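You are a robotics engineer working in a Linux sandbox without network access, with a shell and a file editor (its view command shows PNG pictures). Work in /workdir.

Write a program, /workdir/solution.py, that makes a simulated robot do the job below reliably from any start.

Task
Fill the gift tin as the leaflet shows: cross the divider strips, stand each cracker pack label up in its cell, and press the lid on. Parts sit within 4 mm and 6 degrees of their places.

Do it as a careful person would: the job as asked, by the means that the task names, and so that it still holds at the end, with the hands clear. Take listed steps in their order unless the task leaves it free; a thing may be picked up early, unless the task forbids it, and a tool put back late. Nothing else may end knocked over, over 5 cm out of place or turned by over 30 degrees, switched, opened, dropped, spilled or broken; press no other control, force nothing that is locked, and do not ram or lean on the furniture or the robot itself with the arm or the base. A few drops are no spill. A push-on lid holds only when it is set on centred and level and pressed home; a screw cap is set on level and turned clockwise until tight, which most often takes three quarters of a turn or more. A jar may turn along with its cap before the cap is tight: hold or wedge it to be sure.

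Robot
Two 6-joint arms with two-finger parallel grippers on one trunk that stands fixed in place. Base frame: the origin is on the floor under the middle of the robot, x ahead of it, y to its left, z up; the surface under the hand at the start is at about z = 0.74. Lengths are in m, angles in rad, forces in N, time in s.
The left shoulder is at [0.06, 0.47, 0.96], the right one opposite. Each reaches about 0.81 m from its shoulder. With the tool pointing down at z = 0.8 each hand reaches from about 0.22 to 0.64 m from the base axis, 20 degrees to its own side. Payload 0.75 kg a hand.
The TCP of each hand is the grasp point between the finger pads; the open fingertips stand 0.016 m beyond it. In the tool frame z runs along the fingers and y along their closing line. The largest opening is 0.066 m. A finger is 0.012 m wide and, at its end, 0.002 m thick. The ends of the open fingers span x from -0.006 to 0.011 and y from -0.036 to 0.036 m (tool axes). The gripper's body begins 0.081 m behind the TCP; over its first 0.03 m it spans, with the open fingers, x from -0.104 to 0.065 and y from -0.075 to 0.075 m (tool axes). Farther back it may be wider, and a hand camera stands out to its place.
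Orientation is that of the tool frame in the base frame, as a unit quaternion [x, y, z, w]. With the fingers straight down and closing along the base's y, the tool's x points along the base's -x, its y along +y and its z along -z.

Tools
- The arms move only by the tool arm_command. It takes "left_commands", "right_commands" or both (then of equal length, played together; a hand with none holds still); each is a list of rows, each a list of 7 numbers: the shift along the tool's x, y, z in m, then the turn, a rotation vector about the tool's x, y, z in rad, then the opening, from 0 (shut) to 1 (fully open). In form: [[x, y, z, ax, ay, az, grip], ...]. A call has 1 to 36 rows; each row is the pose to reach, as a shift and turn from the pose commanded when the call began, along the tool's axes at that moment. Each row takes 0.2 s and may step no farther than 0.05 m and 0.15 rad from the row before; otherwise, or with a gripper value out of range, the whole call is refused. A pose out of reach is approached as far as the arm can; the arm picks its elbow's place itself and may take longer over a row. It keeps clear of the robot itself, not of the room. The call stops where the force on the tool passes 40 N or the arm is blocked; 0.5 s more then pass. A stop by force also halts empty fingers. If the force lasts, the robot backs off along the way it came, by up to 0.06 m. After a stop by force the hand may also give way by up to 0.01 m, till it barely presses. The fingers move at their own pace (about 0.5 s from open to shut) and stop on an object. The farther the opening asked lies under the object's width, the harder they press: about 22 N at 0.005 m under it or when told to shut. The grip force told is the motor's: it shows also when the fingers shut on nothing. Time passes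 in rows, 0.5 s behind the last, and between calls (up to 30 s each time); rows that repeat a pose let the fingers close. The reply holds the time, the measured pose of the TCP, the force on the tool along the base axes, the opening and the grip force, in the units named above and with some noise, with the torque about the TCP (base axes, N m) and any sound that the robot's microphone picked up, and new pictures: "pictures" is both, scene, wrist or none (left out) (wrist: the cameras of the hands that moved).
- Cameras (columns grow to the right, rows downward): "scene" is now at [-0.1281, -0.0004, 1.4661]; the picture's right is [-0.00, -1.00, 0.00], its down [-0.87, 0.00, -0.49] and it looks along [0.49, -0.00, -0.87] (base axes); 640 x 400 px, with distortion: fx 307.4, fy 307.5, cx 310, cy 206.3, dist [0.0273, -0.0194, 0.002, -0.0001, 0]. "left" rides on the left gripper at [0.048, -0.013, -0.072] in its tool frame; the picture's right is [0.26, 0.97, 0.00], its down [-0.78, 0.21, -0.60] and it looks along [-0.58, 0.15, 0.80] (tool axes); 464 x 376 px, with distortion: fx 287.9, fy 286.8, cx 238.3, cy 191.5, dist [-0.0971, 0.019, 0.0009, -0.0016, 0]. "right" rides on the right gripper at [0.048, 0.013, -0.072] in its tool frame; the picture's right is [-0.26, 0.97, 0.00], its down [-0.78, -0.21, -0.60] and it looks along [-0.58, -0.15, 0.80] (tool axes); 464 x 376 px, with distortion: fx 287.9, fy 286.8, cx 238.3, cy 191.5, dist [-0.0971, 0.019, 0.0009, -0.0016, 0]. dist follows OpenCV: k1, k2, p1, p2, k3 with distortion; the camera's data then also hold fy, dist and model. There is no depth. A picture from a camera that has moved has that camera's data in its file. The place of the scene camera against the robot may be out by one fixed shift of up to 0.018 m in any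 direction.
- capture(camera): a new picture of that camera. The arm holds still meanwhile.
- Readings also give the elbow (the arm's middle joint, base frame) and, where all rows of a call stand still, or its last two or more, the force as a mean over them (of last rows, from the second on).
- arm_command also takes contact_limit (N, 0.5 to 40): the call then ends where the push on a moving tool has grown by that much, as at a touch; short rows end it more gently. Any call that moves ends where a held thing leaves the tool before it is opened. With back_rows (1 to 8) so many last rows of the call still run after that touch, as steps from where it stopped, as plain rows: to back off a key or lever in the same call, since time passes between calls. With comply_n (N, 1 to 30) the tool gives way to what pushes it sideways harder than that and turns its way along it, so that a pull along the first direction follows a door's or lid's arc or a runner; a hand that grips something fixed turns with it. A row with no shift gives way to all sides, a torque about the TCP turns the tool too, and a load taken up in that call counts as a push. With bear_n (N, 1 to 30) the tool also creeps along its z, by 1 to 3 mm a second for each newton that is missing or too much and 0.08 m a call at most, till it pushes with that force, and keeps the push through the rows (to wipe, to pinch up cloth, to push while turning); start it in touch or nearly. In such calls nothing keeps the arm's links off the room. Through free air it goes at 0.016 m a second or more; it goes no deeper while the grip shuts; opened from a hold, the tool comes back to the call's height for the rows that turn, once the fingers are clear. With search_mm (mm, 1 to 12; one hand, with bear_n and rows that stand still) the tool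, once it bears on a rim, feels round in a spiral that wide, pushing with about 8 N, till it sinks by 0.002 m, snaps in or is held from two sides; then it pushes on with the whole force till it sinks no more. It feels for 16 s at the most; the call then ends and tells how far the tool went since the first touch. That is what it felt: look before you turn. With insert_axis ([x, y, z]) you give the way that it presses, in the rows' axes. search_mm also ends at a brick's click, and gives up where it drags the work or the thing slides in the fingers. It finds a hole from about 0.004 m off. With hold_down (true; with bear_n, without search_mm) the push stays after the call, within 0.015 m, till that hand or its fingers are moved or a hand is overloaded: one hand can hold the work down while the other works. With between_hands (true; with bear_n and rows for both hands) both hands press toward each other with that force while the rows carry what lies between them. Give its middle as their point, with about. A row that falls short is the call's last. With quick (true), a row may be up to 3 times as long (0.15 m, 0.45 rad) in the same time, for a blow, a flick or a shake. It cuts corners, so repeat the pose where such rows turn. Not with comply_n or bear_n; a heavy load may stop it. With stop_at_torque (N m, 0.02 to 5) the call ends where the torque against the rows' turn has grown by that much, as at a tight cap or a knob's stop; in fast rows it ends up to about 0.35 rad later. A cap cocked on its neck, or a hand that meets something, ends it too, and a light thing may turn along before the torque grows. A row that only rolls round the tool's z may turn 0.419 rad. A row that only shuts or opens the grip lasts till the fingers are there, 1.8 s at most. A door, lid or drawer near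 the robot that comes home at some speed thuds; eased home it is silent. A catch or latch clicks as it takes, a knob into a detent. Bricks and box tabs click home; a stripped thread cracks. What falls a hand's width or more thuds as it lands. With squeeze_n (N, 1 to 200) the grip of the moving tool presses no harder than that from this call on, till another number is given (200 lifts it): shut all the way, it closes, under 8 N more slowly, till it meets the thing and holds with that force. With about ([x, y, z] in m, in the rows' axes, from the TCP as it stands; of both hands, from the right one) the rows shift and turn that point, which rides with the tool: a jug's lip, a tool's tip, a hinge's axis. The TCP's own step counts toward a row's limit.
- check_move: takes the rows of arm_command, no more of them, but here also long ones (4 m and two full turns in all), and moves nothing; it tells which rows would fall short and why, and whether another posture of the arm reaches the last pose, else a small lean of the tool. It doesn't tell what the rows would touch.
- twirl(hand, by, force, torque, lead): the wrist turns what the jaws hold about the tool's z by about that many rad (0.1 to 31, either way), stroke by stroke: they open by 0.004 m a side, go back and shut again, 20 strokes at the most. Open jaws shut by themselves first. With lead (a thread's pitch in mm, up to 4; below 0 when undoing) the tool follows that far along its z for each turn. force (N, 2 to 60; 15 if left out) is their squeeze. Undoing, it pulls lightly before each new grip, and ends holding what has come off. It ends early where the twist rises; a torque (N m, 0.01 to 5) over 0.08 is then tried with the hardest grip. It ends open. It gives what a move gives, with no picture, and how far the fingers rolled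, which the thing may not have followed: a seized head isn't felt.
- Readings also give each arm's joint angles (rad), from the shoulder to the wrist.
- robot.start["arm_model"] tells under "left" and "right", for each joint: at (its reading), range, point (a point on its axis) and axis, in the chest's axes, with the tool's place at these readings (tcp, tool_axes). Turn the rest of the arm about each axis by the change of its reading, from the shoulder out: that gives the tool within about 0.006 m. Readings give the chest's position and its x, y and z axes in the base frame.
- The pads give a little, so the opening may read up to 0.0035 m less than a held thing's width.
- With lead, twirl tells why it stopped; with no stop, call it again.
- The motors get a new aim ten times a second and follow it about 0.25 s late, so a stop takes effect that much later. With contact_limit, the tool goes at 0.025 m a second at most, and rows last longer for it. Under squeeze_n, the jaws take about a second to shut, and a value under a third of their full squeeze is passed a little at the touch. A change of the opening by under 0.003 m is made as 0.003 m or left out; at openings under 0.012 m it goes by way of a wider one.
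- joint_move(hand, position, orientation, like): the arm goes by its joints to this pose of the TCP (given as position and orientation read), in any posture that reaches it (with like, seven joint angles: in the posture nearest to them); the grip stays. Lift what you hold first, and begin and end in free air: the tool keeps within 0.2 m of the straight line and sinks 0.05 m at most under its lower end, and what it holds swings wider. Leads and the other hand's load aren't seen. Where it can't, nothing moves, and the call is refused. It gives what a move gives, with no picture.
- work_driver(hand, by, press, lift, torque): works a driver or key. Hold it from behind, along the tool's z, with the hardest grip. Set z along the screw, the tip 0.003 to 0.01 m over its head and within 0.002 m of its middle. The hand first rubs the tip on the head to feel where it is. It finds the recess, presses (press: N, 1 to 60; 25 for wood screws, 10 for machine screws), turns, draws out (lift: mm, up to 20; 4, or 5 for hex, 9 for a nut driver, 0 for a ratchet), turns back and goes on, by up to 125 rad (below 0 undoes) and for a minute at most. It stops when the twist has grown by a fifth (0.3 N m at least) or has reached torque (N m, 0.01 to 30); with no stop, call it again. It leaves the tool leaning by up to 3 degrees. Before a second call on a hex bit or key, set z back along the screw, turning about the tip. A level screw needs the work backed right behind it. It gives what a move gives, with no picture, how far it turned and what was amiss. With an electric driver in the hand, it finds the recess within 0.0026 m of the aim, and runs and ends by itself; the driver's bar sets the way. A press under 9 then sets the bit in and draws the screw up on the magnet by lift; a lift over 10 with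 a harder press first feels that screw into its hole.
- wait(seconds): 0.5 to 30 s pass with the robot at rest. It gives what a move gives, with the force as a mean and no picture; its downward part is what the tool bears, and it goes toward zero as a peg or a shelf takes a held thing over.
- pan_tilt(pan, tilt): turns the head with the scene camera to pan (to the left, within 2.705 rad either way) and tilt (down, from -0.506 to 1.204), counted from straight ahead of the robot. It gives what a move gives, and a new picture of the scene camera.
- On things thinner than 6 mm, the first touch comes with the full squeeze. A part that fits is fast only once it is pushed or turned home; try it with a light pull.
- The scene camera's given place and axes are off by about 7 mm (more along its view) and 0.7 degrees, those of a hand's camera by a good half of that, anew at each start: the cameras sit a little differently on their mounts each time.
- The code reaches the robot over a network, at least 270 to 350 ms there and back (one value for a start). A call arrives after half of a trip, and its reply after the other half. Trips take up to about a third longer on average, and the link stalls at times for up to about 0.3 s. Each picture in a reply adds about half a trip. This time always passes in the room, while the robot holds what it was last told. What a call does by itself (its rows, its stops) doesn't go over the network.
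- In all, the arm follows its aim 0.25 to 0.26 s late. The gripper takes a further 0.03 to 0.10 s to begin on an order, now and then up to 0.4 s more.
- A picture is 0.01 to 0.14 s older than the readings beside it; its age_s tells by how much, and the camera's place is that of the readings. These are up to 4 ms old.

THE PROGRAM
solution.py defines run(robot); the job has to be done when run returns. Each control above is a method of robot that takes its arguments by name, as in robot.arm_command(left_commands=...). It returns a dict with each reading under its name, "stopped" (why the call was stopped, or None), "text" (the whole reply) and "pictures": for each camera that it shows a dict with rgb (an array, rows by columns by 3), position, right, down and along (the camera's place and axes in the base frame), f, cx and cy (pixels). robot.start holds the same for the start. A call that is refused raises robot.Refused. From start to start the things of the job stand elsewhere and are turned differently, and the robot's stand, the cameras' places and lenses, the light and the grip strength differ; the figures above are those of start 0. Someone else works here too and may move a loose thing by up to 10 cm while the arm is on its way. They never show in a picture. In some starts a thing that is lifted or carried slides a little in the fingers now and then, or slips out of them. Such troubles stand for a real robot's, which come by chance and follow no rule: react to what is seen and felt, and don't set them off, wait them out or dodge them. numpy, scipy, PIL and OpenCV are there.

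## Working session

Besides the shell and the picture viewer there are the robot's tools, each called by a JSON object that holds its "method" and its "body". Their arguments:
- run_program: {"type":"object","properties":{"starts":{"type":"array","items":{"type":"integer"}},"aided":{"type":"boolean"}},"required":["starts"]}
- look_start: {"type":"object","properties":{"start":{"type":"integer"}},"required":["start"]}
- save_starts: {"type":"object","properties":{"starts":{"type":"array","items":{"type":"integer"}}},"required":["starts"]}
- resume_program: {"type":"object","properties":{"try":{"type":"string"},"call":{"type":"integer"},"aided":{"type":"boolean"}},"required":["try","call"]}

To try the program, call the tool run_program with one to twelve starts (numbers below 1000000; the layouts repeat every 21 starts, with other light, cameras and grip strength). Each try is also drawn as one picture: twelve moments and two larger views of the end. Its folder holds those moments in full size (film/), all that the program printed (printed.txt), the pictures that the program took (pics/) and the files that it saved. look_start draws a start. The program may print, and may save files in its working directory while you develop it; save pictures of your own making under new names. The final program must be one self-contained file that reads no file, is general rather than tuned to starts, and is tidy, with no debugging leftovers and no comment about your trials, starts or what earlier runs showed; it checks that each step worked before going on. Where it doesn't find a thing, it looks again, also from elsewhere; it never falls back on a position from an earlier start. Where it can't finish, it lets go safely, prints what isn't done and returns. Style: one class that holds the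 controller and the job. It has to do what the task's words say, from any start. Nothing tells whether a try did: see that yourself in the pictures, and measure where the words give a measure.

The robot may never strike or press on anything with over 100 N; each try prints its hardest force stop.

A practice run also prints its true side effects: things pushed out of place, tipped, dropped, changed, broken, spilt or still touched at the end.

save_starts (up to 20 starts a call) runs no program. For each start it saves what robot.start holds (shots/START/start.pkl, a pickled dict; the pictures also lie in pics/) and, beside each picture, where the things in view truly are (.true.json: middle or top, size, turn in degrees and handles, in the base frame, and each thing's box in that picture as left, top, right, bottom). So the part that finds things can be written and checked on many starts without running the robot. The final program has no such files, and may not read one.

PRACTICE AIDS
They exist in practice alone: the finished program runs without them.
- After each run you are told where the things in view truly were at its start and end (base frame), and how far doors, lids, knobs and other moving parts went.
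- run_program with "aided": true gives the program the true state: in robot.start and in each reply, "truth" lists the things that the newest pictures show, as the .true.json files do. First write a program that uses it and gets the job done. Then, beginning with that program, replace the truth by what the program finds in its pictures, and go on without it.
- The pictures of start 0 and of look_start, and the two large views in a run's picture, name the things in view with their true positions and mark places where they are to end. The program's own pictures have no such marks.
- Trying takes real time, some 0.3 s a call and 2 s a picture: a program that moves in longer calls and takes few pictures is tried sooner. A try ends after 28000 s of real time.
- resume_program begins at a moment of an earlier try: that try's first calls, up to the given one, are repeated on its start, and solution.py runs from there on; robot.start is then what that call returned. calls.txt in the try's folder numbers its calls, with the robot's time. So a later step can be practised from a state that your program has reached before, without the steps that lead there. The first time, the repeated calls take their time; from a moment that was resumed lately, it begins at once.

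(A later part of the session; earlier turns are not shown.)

```bash
cd /workdir; cat src/a_geometry.py src/b_vision.py
```

```text
"""Fills the gift tin: crossed divider strips, nine cracker packs, then the lid."""
from functools import cache
from itertools import permutations, product
from types import SimpleNamespace as Record

import cv2
import numpy as np
from numpy.linalg import inv, norm
from scipy.ndimage import gaussian_filter1d
from scipy.optimize import least_squares
from scipy.spatial.transform import Rotation

# The robot. Lengths are in m, angles in rad.
HANDS = ("left", "right")
SIDE = {"left": -1, "right": 1}
SHOULDER = {"left": np.array([0.06, 0.47, 0.96]), "right": np.array([0.06, -0.47, 0.96])}
UPPER_ARM, FOREARM, HAND, ELBOW_BEND = 0.30594, 0.3, 0.2, 0.1974
LOWEST = np.array([-2.95, -1.7, 0.42, -2.95, -1.79, -2.95])
HIGHEST = np.array([2.95, 1.19, 3.0, 2.95, 2.16, 2.95])
STIFFNESS = np.array([80, 240, 240, 20, 70, 20])
WIDEST = 0.066
X, Y, Z = np.eye(3)


def unit(v):
    return np.asarray(v, float) / norm(v)


def turn(axis, angle=1.0):
    return cv2.Rodrigues(np.asarray(axis, float) * angle)[0]


def frame(rotation=np.eye(3), position=(0, 0, 0)):
    pose = np.eye(4)
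    pose[:3, :3], pose[:3, 3] = rotation, position
    return pose


def shift(offset):
    return frame(position=offset)


def twist(vector):
    return frame(turn(vector[3:]), vector[:3])


def untwist(pose):
    return np.r_[pose[:3, 3], Rotation.from_matrix(pose[:3, :3]).as_rotvec()]


def carry(pose, points):
    return np.asarray(points) @ pose[:3, :3].T + pose[:3, 3]


def adjoint(pose):
    """Carries a small twist from the frame `pose` into the frame that it is given in."""
    rotation = pose[:3, :3]
    return np.block([[rotation, np.cross(pose[:3, 3], rotation.T).T], [np.zeros((3, 3)), rotation]])


def scatter(position, angle):
    """The covariance of a pose with these standard deviations."""
    return np.diag(np.r_[np.broadcast_to(position, 3), np.broadcast_to(angle, 3)] ** 2)


def upright(position, yaw):
    return frame(turn(Z, yaw), position)


def yaw_of(pose):
    return np.arctan2(pose[1, 0], pose[0, 0])


def axes(along, closing):
    """The tool's axes with the fingers pointing `along` and closing as near to `closing` as they can."""
    z = unit(along)
    y = unit(closing - z * (z @ closing))
    return np.column_stack([np.cross(y, z), y, z])


def wrap(angle, period=2 * np.pi):
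    return (angle + period / 2) % period - period / 2


def eased(rows):
    """Shares of a way, for about so many even rows, that start and end gently."""
    steps = np.minimum(1, 0.3 * 1.7 ** np.minimum(np.arange(int(rows) + 4), np.arange(int(rows) + 4)[::-1]).clip(0, 5))
    return np.cumsum(steps) / steps.sum()


def links(hand, q):
    """The pose of the tool at joint angles q, with each joint's axis and a point on it."""
    s, shoulder = SIDE[hand], SHOULDER[hand]
    waist = turn(Z, s * q[0])
    elbow = shoulder + UPPER_ARM * waist @ turn(Y, q[1] + ELBOW_BEND)[:, 2]
    forearm = waist @ turn(Y, q[1] + q[2])
    wrist = elbow + FOREARM * forearm[:, 2]
    rolled = forearm @ turn(Z, s * q[3])
    tool = rolled @ turn(Y, q[4]) @ turn(Z, s * q[5])
    joint_axes = [s * Z, waist[:, 1], waist[:, 1], s * forearm[:, 2], rolled[:, 1], s * tool[:, 2]]
    pivots = [shoulder, shoulder, elbow, wrist, wrist, wrist]
    return frame(tool, wrist + HAND * tool[:, 2]), np.array(joint_axes), np.array(pivots)


def jacobian(hand, q):
    pose, joint_axes, pivots = links(hand, q)
    return np.hstack([np.cross(joint_axes, pose[:3, 3] - pivots), joint_axes]).T


def weight_torques(hand, q):
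    """What the arm's own weight loads each joint with, in N m."""
    pose, joint_axes, pivots = links(hand, q)
    masses = [(0.8, (pivots[1] + pivots[2]) / 2, 2), (0.73, (pivots[2] + pivots[3]) / 2, 3),
              (0.85, pivots[3] + 0.09 * pose[:3, 2], 6)]
    torques = np.zeros(6)
    for mass, centre, joints in masses:
        torques[:joints] += (np.cross(centre - pivots, -9.81 * mass * Z) * joint_axes).sum(1)[:joints]
    return torques


def joints_for(hand, pose, near=None):
    """Joint angles that put the tool at `pose`, with the wrist bent as at `near`; None if out of reach."""
    s = SIDE[hand]
    wrist = pose[:3, 3] - HAND * pose[:3, 2] - SHOULDER[hand]
    span = norm(wrist)
    if not 0.15 < span < UPPER_ARM + FOREARM:
        return None
    heading = np.arctan2(wrist[1], wrist[0])
    bend = np.pi - np.arccos((UPPER_ARM ** 2 + FOREARM ** 2 - span ** 2) / (2 * UPPER_ARM * FOREARM))
    raised = np.arctan2(norm(wrist[:2]), wrist[2]) - np.arccos(
        (UPPER_ARM ** 2 + span ** 2 - FOREARM ** 2) / (2 * UPPER_ARM * span))
    rest = (turn(Z, heading) @ turn(Y, raised + bend)).T @ pose[:3, :3]
    roll, pitch = np.arctan2(rest[1, 2], rest[0, 2]), np.arccos(np.clip(rest[2, 2], -1, 1))
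    if abs(wrap(roll - (0 if near is None else s * near[3]))) > np.pi / 2:
        roll, pitch = wrap(roll + np.pi), -pitch
    rest = (turn(Z, roll) @ turn(Y, pitch)).T @ rest
    return np.array([s * heading, raised - ELBOW_BEND, bend + ELBOW_BEND, s * roll, pitch,
                     s * np.arctan2(rest[1, 0], rest[0, 0])])


def within_limits(q, margin=0.0):
    return q is not None and bool(np.all((q >= LOWEST + margin) & (q <= HIGHEST - margin)))


def camera_mount(hand):
    """Where the hand's camera is built to sit, in the tool frame."""
    s = SIDE[hand]
    along = unit([-0.576, -0.153 * s, 0.803])
    down = unit(np.cross(along, [-0.2566 * s, 0.9665, 0]))
    return frame(np.column_stack([np.cross(down, along), down, along]), [0.0483, 0.0129 * s, -0.0724])


def hand_parts(opening):
    """Points on the outside of the fingers, the rail, the camera, the motor and the wrist, in the tool frame."""
    fingers = []
    for back in (0, 0.003, 0.006, 0.009, 0.012, 0.016, 0.02, 0.025, 0.031, 0.038, 0.046, 0.055, 0.065):
        near, far = 0.008 + 0.24 * back, -0.003 - 0.34 * back
        fingers += [[x, side * (opening / 2 + y), 0.016 - back] for x in (far, (far + near) / 2, near)
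                    for y in (0, 0.0025 + 0.41 * back) for side in (1, -1)]
    blocks = [((-0.03, 0, 0.03), np.linspace(-0.075, 0.075, 7), (-0.075, -0.105)),
              ((0.045, 0.066), (-0.03, 0, 0.03), (-0.066, -0.095)),
              ((-0.06, -0.082, -0.104), (-0.022, 0.022), (-0.083, -0.13)),
              ((-0.04, 0, 0.04), (-0.04, 0, 0.04), (-0.14, -0.18, -0.22))]
    return [np.array(fingers)] + [np.array(list(product(*block))) for block in blocks]


@cache
def hand_points(opening):
    return np.vstack(hand_parts(opening))


def pinch(pose, lean):
    """The tool's pose that pinches the origin of `pose` from above, across its y, the fingers leaning toward its x."""
    return pose @ frame(turn(Y, -lean) @ axes(-Z, Y)) @ shift([-0.0025, 0, -0.011])


def raised(pose, height):
    return shift(height * Z) @ pose


def hover(pose):
    """Where the tool waits and looks before it goes down to `pose`."""
    return shift(0.045 * Z - 0.04 * pose[:3, 2]) @ pose


def between(start, end, shares):
    """Poses on the straight line from `start` to `end`."""
    change = untwist(inv(start) @ end)
    return [start @ twist(change * share) for share in shares]


def strain(joints):
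    """How awkward these joint angles are: near a limit, or with the wrist nearly straight."""
    q = np.atleast_2d(joints)
    room = np.minimum(q - LOWEST, HIGHEST - q).min()
    return 2 * max(0, 0.2 - room) + 2 * max(0, 0.4 - np.abs(q[:, 4]).min())


def cost_of(plan):
    return plan.cost


def require(condition, setback):
    if not condition:
        raise RuntimeError(setback)


def view_of(picture):
    stated = np.column_stack([picture["right"], picture["down"], picture["along"]])
    return Record(rgb=picture["rgb"].astype(np.float32), dist=np.array(picture["dist"], float),
                  focal=np.array([picture["f"], picture["fy"]]), centre=np.array([picture["cx"], picture["cy"]]),
                  stated=frame(Rotation.from_matrix(stated).as_matrix(), picture["position"]), hidden=[])


def project(view, points):
    """The pixels of points given in the camera's frame."""
    depth = np.maximum(points[..., 2], 1e-3)
    x, y = points[..., 0] / depth, points[..., 1] / depth
    k1, k2, p1, p2, k3 = view.dist
    r = np.minimum(x * x + y * y, 2.0)
    gain = 1 + r * (k1 + r * (k2 + r * k3))
    return np.stack([x * gain + 2 * p1 * x * y + p2 * (r + 2 * x * x),
                     y * gain + 2 * p2 * x * y + p1 * (r + 2 * y * y)], -1) * view.focal + view.centre


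def rays(view, pixels):
    target = np.asarray(pixels, float)
    found = np.concatenate([(target - view.centre) / view.focal, np.ones_like(target[..., :1])], -1)
    for _ in range(6):
        found[..., :2] += (target - project(view, found)) / view.focal
    return found


def sample(image, pixels):
    grid = np.asarray(pixels, np.float32)
    flat = grid.reshape(-1, grid.shape[-2], 2)
    found = cv2.remap(image, flat, None, cv2.INTER_LINEAR, borderMode=cv2.BORDER_REPLICATE)
    return found.reshape(grid.shape[:-1] + image.shape[2:])


def in_sight(view, points, margin=4):
    """Which points (camera frame) lie in the picture and are not hidden."""
    pixels = project(view, points)
    size = np.array(view.rgb.shape[1::-1])
    seen = np.all((pixels > margin) & (pixels < size - 1 - margin), -1) & (points[..., 2] > 0.01)
    directions = points / norm(points, axis=-1, keepdims=True)
    for wedge in view.hidden:
        seen &= ~np.all(directions @ wedge.T > -margin / view.focal[0], -1)
    return seen


def shadow(points):
    """The planes through the camera that bound what these points (camera frame) hide."""
    flat = points[:, :2] / np.maximum(points[:, 2:], 0.01)
    corners = cv2.convexHull(flat.astype(np.float32))[:, 0]
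    corners = np.column_stack([corners, np.ones(len(corners))])
    planes = np.cross(corners, np.roll(corners, 1, 0))
    return planes / norm(planes, axis=1, keepdims=True) * np.sign(planes @ corners.mean(0))[:, None]


def edge(start, end, toward, contrast, line=False, spacing=0.007):
    """Points of a straight edge: a step up in `contrast` on the `toward` side, or a thin line that stands out in it."""
    start, end = np.asarray(start, float), np.asarray(end, float)
    count = max(2, int(round(norm(end - start) / spacing)))
    points = start + np.outer((np.arange(count) + 0.5) / count, end - start)
    return np.hstack([points, np.tile(np.r_[unit(end - start), unit(toward), contrast, line], (count, 1))])


def ring(radius, contrast, count):
    """Points of a level circle with a step up in `contrast` on its outside."""
    out = np.array([turn(Z, angle) @ X for angle in np.arange(count) * 2 * np.pi / count])
    return np.hstack([radius * out, np.cross(Z, out), out, np.tile(np.r_[contrast, 0], (count, 1))])


def moved(pose, edges):
    found = edges.copy()
    found[:, :9] = (edges[:, :9].reshape(-1, 3, 3) @ pose[:3, :3].T).reshape(-1, 9)
    found[:, :3] += pose[:3, 3]
    return found


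def profiles(view, pose, model, reach):
    """How well the picture answers each visible model point at half-pixel offsets across its edge."""
    edges = model(inv(pose)[:3, 3])
    edges = edges[in_sight(view, carry(pose, edges[:, :3]))]
    if len(edges) < 6:
        return None
    placed = moved(pose, edges)
    points = placed[:, :3]
    pixels = project(view, points)
    tangent = project(view, points + 1e-4 * placed[:, 3:6]) - pixels
    normal = tangent[:, ::-1] * [1, -1] / norm(tangent, axis=1, keepdims=True)
    normal *= np.where(((project(view, points + 1e-4 * placed[:, 6:9]) - pixels) * normal).sum(1) < 0, -1, 1)[:, None]
    offsets = np.arange(-reach - 4, reach + 4.1, 0.5)
    across = pixels[:, None] + offsets[None, :, None] * normal[:, None]
    shade = (sample(view.rgb, across) * edges[:, None, 9:12]).sum(2)
    step = 6 * gaussian_filter1d(shade, 2, order=1, mode="nearest")
    line = -24 * gaussian_filter1d(shade, 2.4, order=2, mode="nearest")
    line -= 0.5 * np.abs(np.roll(shade, 6, 1) - np.roll(shade, -6, 1))
    answer = np.where(edges[:, 12:] > 0, line, step)
    answer[~in_sight(view, rays(view, across[:, ::4]), 3).repeat(4, 1)[:, :len(offsets)]] = 0
    slopes = [((project(view, carry(pose @ twist(1e-5 * e), edges[:, :3])) - pixels) * normal).sum(1) / 1e-5
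              for e in np.eye(6)]
    sharp = np.where(edges[:, 12:] > 0, -24 * gaussian_filter1d(shade, 2.4, order=2, mode="nearest"), step)
    return Record(edges=edges, answer=answer[:, 8:-8], sharp=sharp[:, 8:-8], slopes=np.array(slopes).T, reach=reach)


def best_draws(found, spread, count=3):
    """Searches the whole spread for the pose changes that bring most model points onto answers."""
    random = np.random.default_rng(0)
    root = np.linalg.cholesky(spread + 1e-14 * np.eye(6))
    rows = np.arange(len(found.edges))
    merit = np.tanh(np.maximum(found.answer, 0) / 25).astype(np.float32)

    def scores(draws, width):
        table = np.pad(cv2.blur(cv2.dilate(merit, np.ones((1, width))), (width, 1)), ((0, 0), (1, 1)))
        table -= 0.7 * table.mean(1, keepdims=True)
        cells = np.rint(2 * (draws @ (found.slopes @ root).T + found.reach) + 1).astype(int)
        return table[rows, np.clip(cells, 0, table.shape[1] - 1)].sum(1) - 0.4 * (draws ** 2).sum(1)

    gains = found.slopes @ root
    jitter = np.linalg.cholesky(inv(gains.T @ gains / len(rows) + 40 * np.eye(6)))
    draws = random.normal(size=(12000, 6)) * 1.2
    seeds = []
    for draw in draws[np.argsort(-scores(draws, 11))[:400]]:
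        if len(seeds) < 24 and all(np.sqrt(np.mean((gains @ (draw - seed)) ** 2)) > 4 for seed in seeds):
            seeds.append(draw)
    seeds = np.array(seeds)
    for width, size in ((11, 1.5), (9, 1.2), (7, 1.0), (5, 0.7), (5, 0.5), (3, 0.3)):
        draws = seeds[:, None] + size * random.normal(size=(len(seeds), 120, 6)) @ jitter.T
        draws[:, 0] = seeds
        marks = scores(draws.reshape(-1, 6), width).reshape(len(seeds), -1)
        seeds = draws[np.arange(len(seeds)), marks.argmax(1)]
    chosen = []
    for seed in seeds[np.argsort(-marks.max(1))]:
        if all(np.sqrt(np.mean((gains @ (seed - other)) ** 2)) > 2 for other in chosen):
            chosen.append(seed)
    return [root @ seed for seed in chosen[:count]]


def snap(view, pose, model, guess, spread, reaches=(8, 5, 3, 2)):
    """Pulls the model from `pose` onto the nearest edges; `guess` and `spread` are what was known before."""
    prior = inv(spread + 1e-14 * np.eye(6))
    for reach in reaches:
        found = profiles(view, pose, model, reach)
        if found is None:
            return None
        rows, nearness = np.arange(len(found.edges)), np.exp(-np.linspace(-1, 1, found.answer.shape[1]) ** 2)
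        peak = np.clip((found.answer * nearness).argmax(1), 2, found.answer.shape[1] - 3)
        peak += np.array([found.sharp[rows, peak + k] for k in (-1, 0, 1)]).argmax(0) - 1
        before, top, after = (found.sharp[rows, peak + k] for k in (-1, 0, 1))
        clear = (found.answer[rows, peak] > 7) & (top >= np.maximum(before, after))
        gaps = (peak + 0.5 * (before - after) / np.minimum(before - 2 * top + after, -1e-6)) / 2 - reach
        change, away = np.zeros(6), untwist(inv(guess) @ pose)
        for width in np.geomspace(reach, max(0.35, reach / 8), 6):
            weights = clear / (1 + ((gaps - found.slopes @ change) / width) ** 2) ** 2
            information = found.slopes.T @ (found.slopes * weights[:, None]) / 0.5 ** 2
            change = np.linalg.solve(information + prior, found.slopes.T @ (weights * gaps) / 0.5 ** 2 - prior @ away)
        pose = pose @ twist(change)
    hits = clear & (np.abs(gaps - found.slopes @ change) < 1.0)
    away = untwist(inv(guess) @ pose)
    return Record(pose=pose, information=information, hits=hits, edges=found.edges, share=hits.mean(),
                  merit=hits.sum() - 0.3 * (~hits).sum() - 0.4 * away @ prior @ away,
                  misses=(gaps - found.slopes @ change))


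def fit_model(view, guess, model, spread):
    """The pose (camera frame) at which the model's edges lie best on the picture, searched around `guess`."""
    found = profiles(view, guess, model, 2)
    if found is None:
        return None
    reach = int(np.clip(3 * np.sqrt(((found.slopes @ spread) * found.slopes).sum(1).max()), 6, 70))
    starts = [guess @ twist(change) for change in best_draws(profiles(view, guess, model, reach), spread)]
    fits = [snap(view, start, model, guess, spread) for start in starts]
    return max(filter(None, fits), key=lambda fit: fit.merit, default=None)
```

```bash
cd /workdir; cat src/c_models.py src/c_survey.py
```

```text
# The things of the job.
TABLE = 0.74
TIN_OUTER, TIN_INNER, TIN_HEIGHT, TIN_FLOOR = 0.08875, 0.08675, 0.064, 0.004
LID_HALF, LID_HEIGHT, LID_BORDER, LID_SEATED = 0.093, 0.017, 0.078, 0.068
QUARTERS = [frame(turn(Z, k * np.pi / 2)) for k in range(4)]
BRIGHT, WARM, PALE = np.array([[0.5, 0.4, 0.1], [0.7, 0.3, -0.6], [-0.3, 0, 1.1]])
FINGER = np.array([[15.28, 17.29, -20], [7.83, 2.46, 16], [6.5, 0, 16.5], [-2.17, 0, 16.5], [-18.38, 4.38, -30]]) / 1000
SEAM = [0.08525, 0.0063]


def finger_edges(opening):
    """The outline of both fingers as their own camera sees it, in the tool frame."""
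    found = []
    for side in (1, -1):
        p = (FINGER + [0, opening / 2, 0]) * [1, side, 1]
        found += [edge(p[1] + 0.06 * (p[0] - p[1]), p[0], X, BRIGHT, spacing=0.002),
                  edge(p[2] - 0.002 * X, p[3] + 0.002 * X, Z, BRIGHT, spacing=0.001),
                  edge(p[3] + 0.06 * (p[4] - p[3]), p[4], -X, BRIGHT, spacing=0.0025)]
    return np.vstack(found)


def finger_wedges(mount, opening):
    """For each finger, the planes through the camera that bound it."""
    wedges = []
    for side in (1, -1):
        p = carry(inv(mount), (FINGER + [0, opening / 2, 0]) * [1, side, 1])
        planes = np.cross(p[:-1], p[1:])
        wedges.append(planes / norm(planes, axis=1, keepdims=True) * np.sign(planes @ p.mean(0))[:, None])
    return wedges


TIN_OUTLINE = np.array([quarter[:3, :3] @ [TIN_OUTER, y * TIN_OUTER, 0] for quarter in QUARTERS for y in np.linspace(-1, 1, 25)])


def lid_edges(eye):
    """The lid's edges that show from `eye`; its frame lies in the middle of its top."""
    found = []
    for quarter in QUARTERS:
        drop = -LID_HEIGHT if eye @ quarter[:3, 0] > LID_HALF else 0
        found += [moved(quarter, edge([LID_BORDER, -0.076, 0], [LID_BORDER, 0.076, 0], X, WARM, True)),
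                  moved(quarter, edge([LID_HALF, -0.084, drop], [LID_HALF, 0.084, drop], X, BRIGHT, spacing=0.014))]
    return np.vstack(found)


STRIP_HALF, STRIP_HEIGHT, RACK_PITCH, RACK_TOP = 0.086, 0.034, 0.034, 0.042


def rack_edges(eye, strips=range(4)):
    """The top edges of the strips that stand in the rack; its frame lies on the table, x along the strips."""
    found = []
    for k in strips:
        y = (1.5 - k) * RACK_PITCH
        found.append(edge([-0.08, y, RACK_TOP], [0.08, y, RACK_TOP], Y, BRIGHT, True))
        for end in (-1, 1):
            found.append(edge([end * STRIP_HALF, y, 0.016], [end * STRIP_HALF, y, 0.036], -end * X, np.array([1.2, -0.6, 0.3])))
    return np.vstack(found)


def strip_edges(eye):
    """The outline of a strip against a darker ground; its frame lies in the middle of its top edge."""
    side = 0.001 * np.sign(eye[1])
    found = [edge([-0.08, y, z], [0.08, y, z], toward, BRIGHT, spacing=0.005)
             for y, z, toward in ((-side, 0, -Z), (side, -STRIP_HEIGHT, Z))]
    found += [edge([end * STRIP_HALF, 0, -0.005], [end * STRIP_HALF, 0, -0.029], -end * X, BRIGHT, spacing=0.002)
              for end in (-1, 1)]
    return np.vstack(found)


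CELL = 0.0586
BETWEEN_STRIPS = ((-0.08, -0.038), (-0.021, 0.021), (0.038, 0.08))
SEATS = [QUARTERS[int(k < 2)] @ shift([0, (-1) ** k * CELL / 2, TIN_FLOOR + STRIP_HEIGHT]) for k in range(4)]
CELLS = {"shrimp": [(0, 0)], "seaweed": [(1, 0), (0, 1), (0, -1), (-1, 0)], "soy": [(1, 1), (1, -1), (-1, 1), (-1, -1)]}
PACK_RADIUS, PACK_HEIGHT, LABEL_RADIUS, PATCH_RADIUS = 0.0245, 0.054, 0.0102, 0.0200


def open_to_view(points, eye, seated, cells):
    """Which points in the tin show from `eye`, past its walls, its strips and the packs in these cells."""
    def at_height(height):
        return points + (eye - points) * np.maximum(height - points[:, 2:], 0) / (eye[2] - points[:, 2:])

    seen = np.abs(at_height(TIN_HEIGHT)[:, :2]).max(1) < TIN_INNER - 0.002
    for seat in SEATS[:seated]:
        low, high = (carry(inv(seat), at_height(height))[:, 1] for height in (0, seat[2, 3] + 0.002))
        seen &= (low * high > 0) & (np.minimum(abs(low), abs(high)) > 0.003)
    for cell, height in product(cells, np.linspace(0, TIN_FLOOR + PACK_HEIGHT, 5)):
        seen &= norm(at_height(height)[:, :2] - np.multiply(cell, CELL), axis=1) > PACK_RADIUS + 0.002
    return seen


def tin_edges(eye, seated=0, cells=()):
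    """The tin's edges that show from `eye`; its frame lies in the middle of its underside."""
    outer, inner, end, spacing = [], [], 0.082, np.clip(0.025 * norm(eye), 0.004, 0.007)
    for quarter in QUARTERS:
        def across(x, z, *kind, span=(-end, end)):
            return moved(quarter, edge([x, span[0], z], [x, span[1], z], *kind, spacing=spacing))

        beyond = eye @ quarter[:3, 0]
        if beyond < TIN_INNER - 0.012:
            outer.append(across((TIN_INNER + TIN_OUTER) / 2, TIN_HEIGHT, X, -BRIGHT, True))
        elif beyond > TIN_OUTER + 0.012:
            outer += [across(TIN_INNER, TIN_HEIGHT, -X, WARM), across(TIN_OUTER, 0.001, X, BRIGHT)]
        else:
            outer.append(across(TIN_OUTER, TIN_HEIGHT * (beyond < TIN_OUTER), X, BRIGHT))
        inner += [across(*SEAM, X, -BRIGHT, True, span=span) for span in BETWEEN_STRIPS]
    inner = np.vstack(inner)
    return np.vstack([*outer, inner[open_to_view(inner[:, :3], eye, seated, cells)]])


def foot_edges(eye):
    """The foot of the tin's walls, which is all that shows of it under the lid."""
    foot = edge([TIN_OUTER, -0.082, 0.001], [TIN_OUTER, 0.082, 0.001], X, BRIGHT, spacing=0.005)
    return np.vstack([foot[:0]] + [moved(quarter, foot) for quarter in QUARTERS
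                                   if eye @ quarter[:3, 0] > LID_HALF + 0.15 * eye[2]])


def seat_edges(eye, seat, cells=()):
    """The far top edge of the strip in this seat, in the tin's frame."""
    side = np.sign(carry(inv(SEATS[seat]), eye)[1])
    top = np.vstack([moved(SEATS[seat], edge([start, -0.001 * side, 0], [stop, -0.001 * side, 0], side * Y, PALE, spacing=0.004))
                     for start, stop in BETWEEN_STRIPS])
    return top[open_to_view(top[:, :3], eye, 0, cells)]


# Colours as multiples of the table's.
GREEN = np.array([140, 157, 140], np.float32)
FLAVOURS = {"shrimp": (1.51, 0.93, 1.08), "seaweed": (0.57, 0.82, 0.51), "soy": (0.93, 0.5, 0.33)}
PRINT, LABEL, CRACKER = (1.05, 0.88, 0.89), (1.56, 1.33, 1.37), (1.27, 0.95, 0.74)


def pack_edges(flavour):
    """The rings on a pack's top; its frame lies in their middle."""
    rings = np.vstack([ring(LABEL_RADIUS, unit(np.subtract(FLAVOURS[flavour], LABEL)), 24),
                       ring(PATCH_RADIUS, unit(np.subtract(CRACKER, FLAVOURS[flavour])), 48)])
    return lambda eye: rings


def box_points(half_x, half_y, height):
    return np.array(list(product((-half_x, 0, half_x), (-half_y, 0, half_y), (0, -height))))


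SHAPES = {"strip": box_points(STRIP_HALF, 0.001, STRIP_HEIGHT), "lid": box_points(LID_HALF, LID_HALF, LID_HEIGHT),
          "pack": np.vstack([ring(PACK_RADIUS, Z, 12)[:, :3] - depth * Z for depth in (0, PACK_HEIGHT)])}


def pack_hold(lean, short=0.0):
    """The tool's pose (frame of a pack's top) that takes the pack just under its top, so far short of its middle."""
    return pinch(shift([-short * np.sign(lean), 0, -PACK_GRIP_DEPTH]), lean)


def lid_hold(slant, flip, pitch):
    """The tool's pose (lid's frame) at the edge on its x, one finger on the top, the other 7 mm in under the skirt."""
    along, up = turn(Y, -pitch) @ -X, turn(Y, -pitch) @ Z
    gap = LID_HEIGHT / np.cos(pitch) + 0.007 * np.tan(pitch)
    return upright([LID_HALF, 0, -LID_HEIGHT], slant) @ frame(axes(along, flip * up), up * gap / 2 - 0.009 * along)


def lid_hooked(quarter, slope, overshoot=0.0, height=0.0):
    """The lid's pose (tin's frame) with the side at `quarter` lifted and the far side down over the rim."""
    hinge = shift([-TIN_OUTER - overshoot, 0, TIN_HEIGHT + 0.003 + height])
    return QUARTERS[quarter] @ hinge @ frame(turn(Y, -slope)) @ shift([TIN_OUTER, 0, 0])


SHADES = {"table": (0.93, 0.93, 0.93), "navy": (0.4, 0.42, 0.66), "gold": (1.16, 0.94, 0.76), "card": (1.2, 1.03, 1.11),
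          "wood": (0.85, 0.6, 0.45), "dark": (0.4, 0.35, 0.38), "leaf": (0.6, 0.8, 0.55)}


def tints(view):
    """The picture in multiples of the table's colour."""
    pixels = view.rgb[::3, ::3].reshape(-1, 3)
    red, green, blue = pixels.T
    table = pixels[(green > 1.04 * red) & (green < 1.35 * red) & (blue > 0.8 * green) & (blue < green) & (green > 70)]
    return view.rgb / (np.median(table, 0) if len(table) > 300 else GREEN)


def whiteness(view):
    """The view with pale card made bright and all that is coloured made dark."""
    colours = tints(view) * GREEN
    white = 2 * colours.min(2, keepdims=True) - colours.max(2, keepdims=True)
    return Record(**{**vars(view), "rgb": white.repeat(3, 2)})


def level_grid(centre, half, cell, height):
    steps = [np.arange(-round(extent / cell), round(extent / cell) + 1) * cell for extent in np.broadcast_to(half, 2)]
    x, y = np.meshgrid(centre[0] + steps[0], centre[1] + steps[1], indexing="ij")
    return np.stack([x, y, np.full_like(x, height)], -1)


def peaks(scores, grid, least, apart):
    """The highest places of a map, best first, each at least `apart` from those before it."""
    scores, found = scores.copy(), []
    while scores.max() > least and len(found) < 12:
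        best = np.unravel_index(scores.argmax(), scores.shape)
        found.append((float(scores[best]), best))
        scores[norm(grid - grid[best], axis=-1) < apart] = -np.inf
    return found


def label_scores(image, flavour, cell, blur):
    """How much each place of a top-down picture looks like the middle of a pack's top."""
    steps = np.arange(-0.03, 0.0301, cell)
    radius = np.hypot(*np.meshgrid(steps, steps))
    rings = np.array([PRINT, LABEL, FLAVOURS[flavour], CRACKER, (1, 1, 1)], np.float32)
    pattern = cv2.GaussianBlur(rings[np.digitize(radius, [0.0048, LABEL_RADIUS, PATCH_RADIUS, 0.0235])], (0, 0), blur / cell)
    mask = (radius < 0.0225).astype(np.float32) / np.sum(radius < 0.0225)
    colour = (pattern * mask[..., None]).sum((0, 1))
    pattern = pattern - colour
    mean = cv2.filter2D(image, -1, mask)
    variance = (cv2.filter2D(image ** 2, -1, mask) - mean ** 2).sum(2)
    match = sum(cv2.filter2D(image[..., c], -1, pattern[..., c] * mask) for c in range(3))
    match /= np.sqrt(np.maximum(variance, 0.01) * (pattern ** 2 * mask[..., None]).sum())
    hue = norm(mean / np.maximum(mean.mean(2, keepdims=True), 0.1) - colour / colour.mean(), axis=2)
    return match - 2 * np.maximum(hue - 0.06, 0)


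def find_packs(view, camera, centre, half, height, least=0.52):
    """The packs whose tops lie at this height, within `half` of `centre`, best first."""
    cell, blur = (0.0015, 0.002) if view.camera == "scene" else (0.001, 0.001)
    grid = level_grid(centre, np.add(half, 0.025), cell, height)
    points = carry(inv(camera), grid)
    image = sample(tints(view), project(view, points))
    scores = np.array([label_scores(image, flavour, cell, blur) for flavour in FLAVOURS])
    best = np.where(in_sight(view, points, 0) & np.all(np.abs(grid - centre)[..., :2] <= half, -1), scores.max(0), -1)
    return [Record(flavour=list(FLAVOURS)[scores[:, i, j].argmax()], top=grid[i, j], score=score)
            for score, (i, j) in peaks(best, grid, least, 0.042)]


def shade_shares(image):
    """For each pixel, how far it belongs to each of the SHADES."""
    def features(colour):
        brightness = np.maximum(colour.mean(-1, keepdims=True), 0.05)
        return np.concatenate([colour / brightness, 0.15 * np.log(brightness)], -1)
    gaps = ((features(image)[..., None, :] - features(np.array(list(SHADES.values()), np.float32))) ** 2).sum(-1)
    weights = np.exp((gaps.min(-1, keepdims=True) - gaps) / 0.004)
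    return weights / weights.sum(-1, keepdims=True)


def square(x, y):
    return np.maximum(np.abs(x), np.abs(y))


# What each thing looks like from the head: (height, where in its own frame, weights of the shades there).
LOOKS = {
    "tin": [(TIN_HEIGHT, lambda x, y: square(x, y) < 0.082, {"gold": 0.4, "card": 0.2, "wood": 0.2, "leaf": 0.2, "navy": -0.6}),
            (0.052, lambda x, y: (abs(x + TIN_OUTER) < 0.003) & (abs(y) < 0.088), {"navy": 0.25}),
            (0.022, lambda x, y: (abs(x + TIN_OUTER) < 0.003) & (abs(y) < 0.088), {"navy": 0.15}),
            (TIN_HEIGHT, lambda x, y: (abs(square(x, y) - 0.099) < 0.006) & (x > -0.08), {"table": 0.2})],
    "lid": [(0.056, lambda x, y: abs(square(x, y) - 0.075) < 0.02, {"navy": 1.0}),
            (0.056, lambda x, y: (abs(square(x, y) - 0.105) < 0.008) & (x > -0.08), {"navy": -0.5})],
    "rack": [(0.01, lambda x, y: (abs(x) < 0.07) & (abs(y) < 0.06), {"wood": 0.9, "card": 0.2, "gold": 0.3}),
             (0.03, lambda x, y: (abs(x) < STRIP_HALF) & (abs(abs(abs(y) - RACK_PITCH) - RACK_PITCH / 2) < 0.003),
              {"card": 0.5, "table": -0.2}),
             (0.0, lambda x, y: abs(np.maximum(abs(x) - 0.105, abs(y) - 0.08)) < 0.008, {"table": 0.2})],
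}
BENCH_MIDDLE, BENCH_HALF = np.array([0.48, -0.02, 0]), np.array([0.31, 0.6])


def outlines(view, camera, thing):
    """Rough poses at which the thing may stand on the table, best first."""
    cell, image = 0.004, shade_shares(tints(view))
    x, y = np.moveaxis(level_grid((0, 0), 0.16, cell, 0)[..., :2], -1, 0)
    yaws = np.arange(-1, 1, 0.05) * np.pi / 2 if thing == "rack" else np.arange(-1, 1, 0.08) * np.pi / 4
    scores = 0
    for height, where, weights in LOOKS[thing]:
        grid = level_grid(BENCH_MIDDLE, BENCH_HALF, cell, TABLE + height)
        shaded = image @ np.array([weights.get(shade, 0) for shade in SHADES], np.float32)
        shaded = sample(shaded, project(view, carry(inv(camera), grid)))
        masks = [where(x * np.cos(yaw) + y * np.sin(yaw), y * np.cos(yaw) - x * np.sin(yaw)) for yaw in yaws]
        scores += np.array([cv2.filter2D(shaded, -1, mask / mask.sum(), borderType=cv2.BORDER_CONSTANT) for mask in masks])
    found = peaks(scores.max(0), grid, max(0.3, 0.75 * scores.max()), 0.03)[:3]
    return [upright([*grid[i, j, :2], TABLE + 0.063 * (thing == "lid")], yaws[scores[:, i, j].argmax()])
            for _, (i, j) in found]
```

```bash
cd /workdir; cat src/d_core.py
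```

```text
# Where each unknown lies in the calibration filter's state.
SLOTS = {"left": slice(0, 15), "right": slice(15, 30), "scene": slice(30, 36),
         "tin": slice(36, 40), "rack": slice(40, 44), "lid": slice(44, 48), "pack": slice(48, 52)}
CLEAR_HEIGHT, PLATE_EDGE, PLATE_TOP, SEALER_EDGE = 0.82, 0.172, 0.833, 0.58
BLOCK_HALF, RACK_HALF = 0.045, np.array([STRIP_HALF, 0.062])
PACK_GRIP_DEPTH, PACK_LIFT, PACK_RELEASE, PACK_SQUEEZE = 0.006, 0.078, 0.0535, 12
STRIP_GRIP_DEPTH, STRIP_LIFT, STRIP_ASKEW, LID_CARRY = 0.017, 0.072, 0.28, 0.895
MOST_SETBACKS = 8
GRIP_WIDTHS = {"strip": (0.0005, 0.005), "wall": (0.0005, 0.006), "pack": (0.044, 0.052), "lid": (0.012, 0.028)}


class GiftTinJob:
    """Controls both arms and the cameras, and does the job with them."""

    def __init__(self, robot):
        self.robot = robot
        self.reading = robot.start
        self.aim = {}
        self.adrift = {}
        self.opening = {hand: WIDEST for hand in HANDS}
        lag = np.array([[0, 0, 2.2, 0], [0, -2.9, 3.5, 1.6], [0, -2.3, 3, 1], [0, -7, 2.5, 1],
                        [0, -4, 3, 1], [0, 0, 3, 0]]) / 1000
        doubt = np.array([[0.5, 0, 1, 0], [2, 0.4, 2, 0.3], [1, 0.4, 1.5, 0.2], [1, 2, 1, 1],
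                          [1, 2, 1, 1], [1, 0, 1, 0]]) / 1000
        self.lag = {hand: lag.copy() for hand in HANDS}
        self.lag_spread = {hand: np.array([np.diag(row ** 2) for row in doubt]) for hand in HANDS}
        self.mount = {hand: camera_mount(hand) for hand in HANDS}
        self.mount_fits = {hand: [] for hand in HANDS}
        arm = [0.025, 0.012, 0.012, 0.04, 0.035, 0.035] + [0.004] * 6 + [0.003] * 3
        self.state = np.zeros(52)
        self.spread = np.diag(np.array(arm + arm + [0.012] * 6 + [0.001] * 16) ** 2)
        self.load = {hand: None for hand in HANDS}
        self.scene = None
        self.block = None
        self.berth = None
        self.packs = []
        self.racked = list(range(4))
        self.slots_up = {}
        self.seated = 0
        self.filled = {}
        self.covered = False
        self.snapped = False
        self.closed = False

    # The arms.

    def joints(self, hand):
        """The joint angles as read, refined by the finer reading of the tool's position."""
        q = np.delete(self.reading[hand + "_joint angles"], 2)
        slopes = jacobian(hand, q)[:3]
        miss = self.reading[hand + "_position"] - links(hand, q)[0][:3, 3]
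        return q + slopes.T @ np.linalg.solve(slopes @ slopes.T + 0.04 * np.eye(3), miss)

    def arm_base(self, hand, state):
        return shift(SHOULDER[hand]) @ twist(state[SLOTS[hand]][6:12]) @ shift(-SHOULDER[hand])

    def tool(self, hand, q=None, state=None):
        """Where the tool truly is at joint readings q, as far as the calibration tells."""
        state = self.state if state is None else state
        q = self.joints(hand) if q is None else q
        return self.arm_base(hand, state) @ links(hand, q + state[SLOTS[hand]][:6])[0]

    def solve(self, hand, pose, near=None, margin=0.0):
        """The joint readings at which the tool truly is at `pose`, or None."""
        q = joints_for(hand, inv(self.arm_base(hand, self.state)) @ pose, near)
        q = None if q is None else q - self.state[SLOTS[hand]][:6]
        return q if within_limits(q, margin) else None

    def lag_terms(self, hand, q, heading):
        torques = weight_torques(hand, q)
        return np.column_stack([np.ones(6), torques, heading, heading * np.abs(torques)])

    def lead(self, hand, q, heading):
        """The command that brings the soft joints to q against their weight and friction."""
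        return q + (self.lag[hand] * self.lag_terms(hand, q, heading)).sum(1)

    def learn_lag(self, hand, aim, heading):
        q = self.joints(hand)
        noises = np.array([1.2, 1.5, 3, 3, 3, 3]) / 1000
        for joint, terms in enumerate(self.lag_terms(hand, q, heading)):
            miss = aim[joint] - q[joint] - self.lag[hand][joint] @ terms
            if abs(heading[joint]) == 1 and abs(miss) < 0.015:
                spread = self.lag_spread[hand][joint] + np.diag([0.0003, 0, 0.0003, 0]) ** 2
                gain = spread @ terms / (terms @ spread @ terms + noises[joint] ** 2)
                self.lag[hand][joint] += gain * miss
                self.lag_spread[hand][joint] = spread - np.outer(gain, terms @ spread)

    def jump(self, hand, q):
        """Goes to q by the robot's own joint move, after which the commanded pose is known exactly."""
        aim = self.lead(hand, q, np.zeros(6))
        pose = links(hand, aim)[0]
        self.reading = self.robot.joint_move(
            hand=hand, position=pose[:3, 3].tolist(), like=np.insert(aim, 2, 0).tolist(),
            orientation=Rotation.from_matrix(pose[:3, :3]).as_quat().tolist())
        self.aim[hand], self.adrift[hand] = aim, 0

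    def send(self, hand, aims, **options):
        """Commands these joint angles one after the other; tells whether all of them were run."""
        steps = [self.aim[hand]]
        for aim in aims:
            step = untwist(inv(links(hand, steps[-1])[0]) @ links(hand, aim)[0])
            count = int(max(norm(step[:3]) / 0.04, norm(step[3:]) / 0.12)) + 1
            steps += list(np.linspace(steps[-1], aim, count + 1)[1:])
        steps = steps[1:]
        while steps:
            origin, rows = inv(links(hand, self.aim[hand])[0]), []
            while steps and len(rows) < 36 and (not rows or norm(rows[-1][3:6]) < 1.9):
                self.aim[hand] = steps.pop(0)
                rows.append([*untwist(origin @ links(hand, self.aim[hand])[0]).tolist(), self.opening[hand] / WIDEST])
            self.reading = self.robot.arm_command(**{hand + "_commands": rows}, **options)
            self.adrift[hand] += 1
            if self.reading["stopped"] or "out of reach" in self.reading["text"]:
                self.aim[hand], self.adrift[hand] = self.joints(hand), np.inf
                return False
        return True

    def follow(self, hand, path, free=True, **options):
        """Takes the joints along `path`, leading each by its friction, and leaves them at rest."""
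        path = np.vstack([self.joints(hand), path])
        headings = np.clip(np.gradient(path, axis=0) * len(path) / 0.002, -1, 1)
        aims = [self.lead(hand, q, heading) for q, heading in zip(path, headings)]
        done = self.send(hand, aims + [aims[-1]] * 2 + [self.lead(hand, path[-1], np.zeros(6))], **options)
        if done and free and self.adrift[hand] < np.inf:
            self.learn_lag(hand, aims[-1], headings[-1])
        return done

    def route(self, hand, poses, near=None, margin=0.0):
        """The joint readings that take the tool through these poses, or None where the arm can't follow."""
        path = []
        for pose in poses:
            near = self.solve(hand, pose, near, margin)
            if near is None or (path and np.abs(near - path[-1]).max() > 0.8):
                return None
            path.append(near)

    def settle(self, hand, pose, tolerance, free):
        """Corrects the tool's pose until it lies within `tolerance` of `pose`."""
        for _ in range(5):
            miss = untwist(inv(pose) @ self.tool(hand))
            if norm(miss[:2]) < tolerance and abs(miss[2]) < 1.5 * tolerance and norm(miss[3:]) < 14 * tolerance:
                break
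            self.glide(hand, pose, free=free)

    def glide(self, hand, pose, step=0.012, tolerance=None, free=True):
        """Moves the tool in a straight line to `pose`, by `step` a row."""
        start = self.tool(hand)
        change = untwist(inv(start) @ pose)
        shares = eased(max(norm(change[:3]), 0.2 * norm(change[3:])) / step)
        path = self.route(hand, between(start, pose, shares), self.joints(hand))
        require(path is not None, f"the {hand} arm can't reach along its way")
        require(self.follow(hand, path, free), f"the {hand} arm was stopped")
        if tolerance:
            self.settle(hand, pose, tolerance, free)

    def work_down(self, hand, pose):
        """Lowers the tool to `pose` in short steps, each correcting the last; tells whether nothing caught."""
        drift, miss = np.zeros(3), (self.tool(hand) - pose)[:3, 3]
        while miss[2] > 0.0025:
            goal = max(-0.0015, miss[2] - (0.006 if miss[2] > 0.02 else 0.009))
            self.glide(hand, shift(goal * Z - drift) @ pose, 0.002, free=False)
            before, miss = miss, (self.tool(hand) - pose)[:3, 3]
            drift = np.clip(drift + 0.6 * miss * [1, 1, 0], -0.0015, 0.0015)
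            if before[2] - miss[2] < 0.0012:
                break
        return miss[2] < 0.004

    def body(self, hand):
        """Points on the hand and on what it holds, in the tool frame."""
        load, points = self.load[hand], hand_points(WIDEST)
        return np.vstack([points, carry(load.pose, SHAPES[load.kind])]) if load else points

    def altitude(self, pose, body):
        """How far the body at `pose` stays above the height that clears all things on the table."""
        points = carry(pose, body)
        beside = (points[:, 0] < PLATE_EDGE + 0.01) | (points[:, 1] > SEALER_EDGE)
        return (points[:, 2] - CLEAR_HEIGHT - 0.03 * beside).min()

    def swing(self, hand, q):
        """Goes to q along a straight line of the joints, arched so that the hand and its load stay high."""
        require(q is not None, f"the {hand} arm can't reach its goal")
        lift = np.eye(6)[1]
        if self.joints(hand)[4] * q[4] < 0:
            self.swing(hand, self.joints(hand) - 0.3 * lift)
            self.jump(hand, q - 0.35 * lift)
        start, body = self.joints(hand), self.body(hand)
        span = np.abs(q - start)
        if span.max() < 0.02:
            return
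        shares = eased(max(span[3:].max() / 0.11, span[:3].max() / 0.06))
        least = min(0.01, *(self.altitude(self.tool(hand, end), body) for end in (start, q))) - 0.002
        for arch in np.arange(0, 0.7, 0.04):
            path = start + np.outer(shares, q - start) - arch * np.outer(np.sin(np.pi * shares), lift)
            if min(self.altitude(self.tool(hand, step), body) for step in path) >= least:
                break
        require(self.follow(hand, path), f"the {hand} arm was stopped")
        if self.adrift[hand] > 12:
            self.jump(hand, q)

    def squeeze(self, hand, opening, force=200):
        self.opening[hand] = opening
        self.send(hand, [self.aim[hand]] * (3 if force == 200 else 7), squeeze_n=force)
        return self.reading[hand + "_opening"]

    def parking(self, hand):
        return joints_for(hand, frame(axes(-Z, Y), [0.3, -0.47 * SIDE[hand], 1.05]))

    def park(self, hand):
        self.swing(hand, self.parking(hand))

    # The cameras and their calibration.

    def picture(self, camera):
        self.reading = {**self.reading, **self.robot.capture(camera=camera)}
        return self.view(camera, self.reading)

    def view(self, camera, reading):
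        view = view_of(reading["pictures"][camera])
        view.camera = camera
        if camera in HANDS:
            view.q, opening = self.joints(camera), reading[camera + "_opening"]
            if opening > WIDEST - 0.002 and len(self.mount_fits[camera]) < 5:
                self.calibrate_mount(view, opening)
            view.hidden = finger_wedges(self.mount[camera], opening)
        for hand in set(HANDS) - {camera}:
            parts = [carry(inv(self.camera(view)) @ self.tool(hand), part) for part in hand_parts(reading[hand + "_opening"])]
            view.hidden += [shadow(part) for part in parts if part[:, 2].min() > 0.03]
        return view

    def behind_loads(self, view):
        """The view without what the hands' loads hide."""
        loads = [carry(inv(self.camera(view)) @ self.tool(hand) @ load.pose, SHAPES[load.kind])
                 for hand, load in self.load.items() if load]
        shadows = [shadow(points) for points in loads if points[:, 2].min() > 0.01]
        return Record(**{**vars(view), "hidden": view.hidden + shadows})

    def calibrate_mount(self, view, opening):
        """Finds how the camera sits on the gripper from the outline of the fingers."""
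        built = camera_mount(view.camera)
        spread = adjoint(built) @ scatter(0.004, 0.005) @ adjoint(built).T
        fit = fit_model(view, inv(built), lambda eye: finger_edges(opening), spread)
        if fit and fit.share > 0.7:
            fits = self.mount_fits[view.camera]
            fits.append((fit.merit, untwist(inv(fit.pose @ built))))
            self.mount[view.camera] = built @ twist(max(fits, key=lambda entry: entry[0])[1])

    def camera(self, view, state=None):
        state = self.state if state is None else state
        errors = state[SLOTS[view.camera]]
        if view.camera == "scene":
            return view.stated @ twist(errors)
        return self.tool(view.camera, view.q, state) @ frame(turn(errors[12:])) @ self.mount[view.camera]

    def place(self, thing, state=None):
        values = (self.state if state is None else state)[SLOTS[thing]]
        return upright(values[:3], values[3])

    def loosen(self, thing, position, yaw, pose=None):
        """Tells the filter that the thing may have moved by so much, or that it now lies about at `pose`."""
        slot = SLOTS[thing]
        if pose is not None:
            self.state[slot] = [*pose[:3, 3], yaw_of(pose)]
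            self.spread[slot, :] = self.spread[:, slot] = 0
        self.spread[slot, slot] += np.diag([position, position, 0 if pose is None else 0.0004, yaw]) ** 2

    def expected(self, view, thing, state):
        """The thing's pose as the camera should see it, and how that depends on the filter's state."""
        pose = inv(self.camera(view, state)) @ self.place(thing, state)
        slopes = np.zeros((6, len(state)))
        for index in np.r_[SLOTS[view.camera], SLOTS[thing]]:
            other = state + 1e-5 * np.eye(len(state))[index]
            slopes[:, index] = untwist(inv(self.camera(view, other) @ pose) @ self.place(thing, other)) / 1e-5
        return pose, slopes

    def see(self, view, thing, model, share=0.6, rough=None):
        """Fits the thing's edges in the picture and corrects its place and the calibration by that.

        With `rough`, the thing is sought anew about that pose, as this view has it.
        """
        guess, slopes = self.expected(view, thing, self.state)
        if rough is not None:
            guess = inv(self.camera(view)) @ rough
        lever = adjoint(inv(guess))
        play = lever @ scatter(0.0004, 0.002) @ lever.T
        spread = 1.5 * slopes @ self.spread @ slopes.T + 2 * play + scatter([0.003, 0.003, 0.0005], [0.002, 0.002, 0.02])
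        fit = fit_model(view, guess, model, spread if rough is None else scatter(0.007, [0.015, 0.015, 0.06]))
        if fit is None or fit.share < share or fit.hits.sum() < 20:
            return None
        if rough is not None:
            self.loosen(thing, 0.1, 0.1, rough)
            guess, slopes = self.expected(view, thing, self.state)
        noise = inv(fit.information / 6 + 10 * np.eye(6)) + play
        miss = untwist(inv(guess) @ fit.pose)
        if miss @ np.linalg.solve(slopes @ self.spread @ slopes.T + noise, miss) > 20:
            self.loosen(thing, 0.01, 0.05)
        state = self.state
        for _ in range(3):
            guess, slopes = self.expected(view, thing, state)
            gain = self.spread @ slopes.T @ inv(slopes @ self.spread @ slopes.T + noise)
            state = self.state + gain @ (untwist(inv(guess) @ fit.pose) + slopes @ (state - self.state))
        self.state, self.spread = state, self.spread - gain @ slopes @ self.spread
        self.spread = (self.spread + self.spread.T) / 2
        return fit

    def see_load(self, view, hand, model, spread, share=0.6):
        """Fits the hand's load in the picture and corrects how it lies in the hand."""
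        to_camera = inv(self.camera(view)) @ self.tool(hand)
        fit = fit_model(view, to_camera @ self.load[hand].pose, model, spread)
        if fit is None or fit.share < share or fit.hits.sum() < 20:
            return None
        self.load[hand].pose = inv(to_camera) @ fit.pose
        return fit

    def viewpoint(self, hand, target, toward, distance, roll=None, avoid=()):
        """Joint angles at which the hand's camera looks at `target` from about the direction `toward`."""
        now, choices = self.joints(hand), []
        offset = inv(self.mount[hand] @ frame(turn(X, 0.1)))
        for azimuth in np.arange(0, 2 * np.pi, np.pi / 8):
            for slant in (0.05, 0.3, 0.5, 0.7, 0.9, 1.05):
                side = turn(Z, azimuth) @ turn(Y, slant) @ Z
                for reach in distance * np.array([1, 1.25, 1.6]):
                    cost = 3 * norm(side - unit(toward)) + 2 * (reach / distance - 1)
                    choices += [(cost, side, reach)]
        best = (np.inf, None)
        for cost, side, reach in sorted(choices, key=lambda choice: choice[0]):
            if cost > best[0]:
                break
            for spin in np.arange(0, 2 * np.pi, np.pi / 8):
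                pose = frame(axes(-side, turn(Z, spin) @ Y), target + side * reach) @ offset
                q = self.solve(hand, pose, margin=0.06)
                if q is None or q[4] < 0.25 or abs(q[3]) > 1.3 or pose[2, 2] > -0.35:
                    continue
                body = carry(pose, hand_points(WIDEST))
                if self.altitude(pose, hand_points(WIDEST)) < 0.035 or (
                        len(avoid) and norm(body[:, None] - avoid, axis=2).min() < 0.06):
                    continue
                total = cost + 0.3 * abs(q[3]) + 0.25 * abs(q[5] - (now[5] if roll is None else roll))
                best = min(best, (total, q), key=lambda entry: entry[0])
        return best[1]
```

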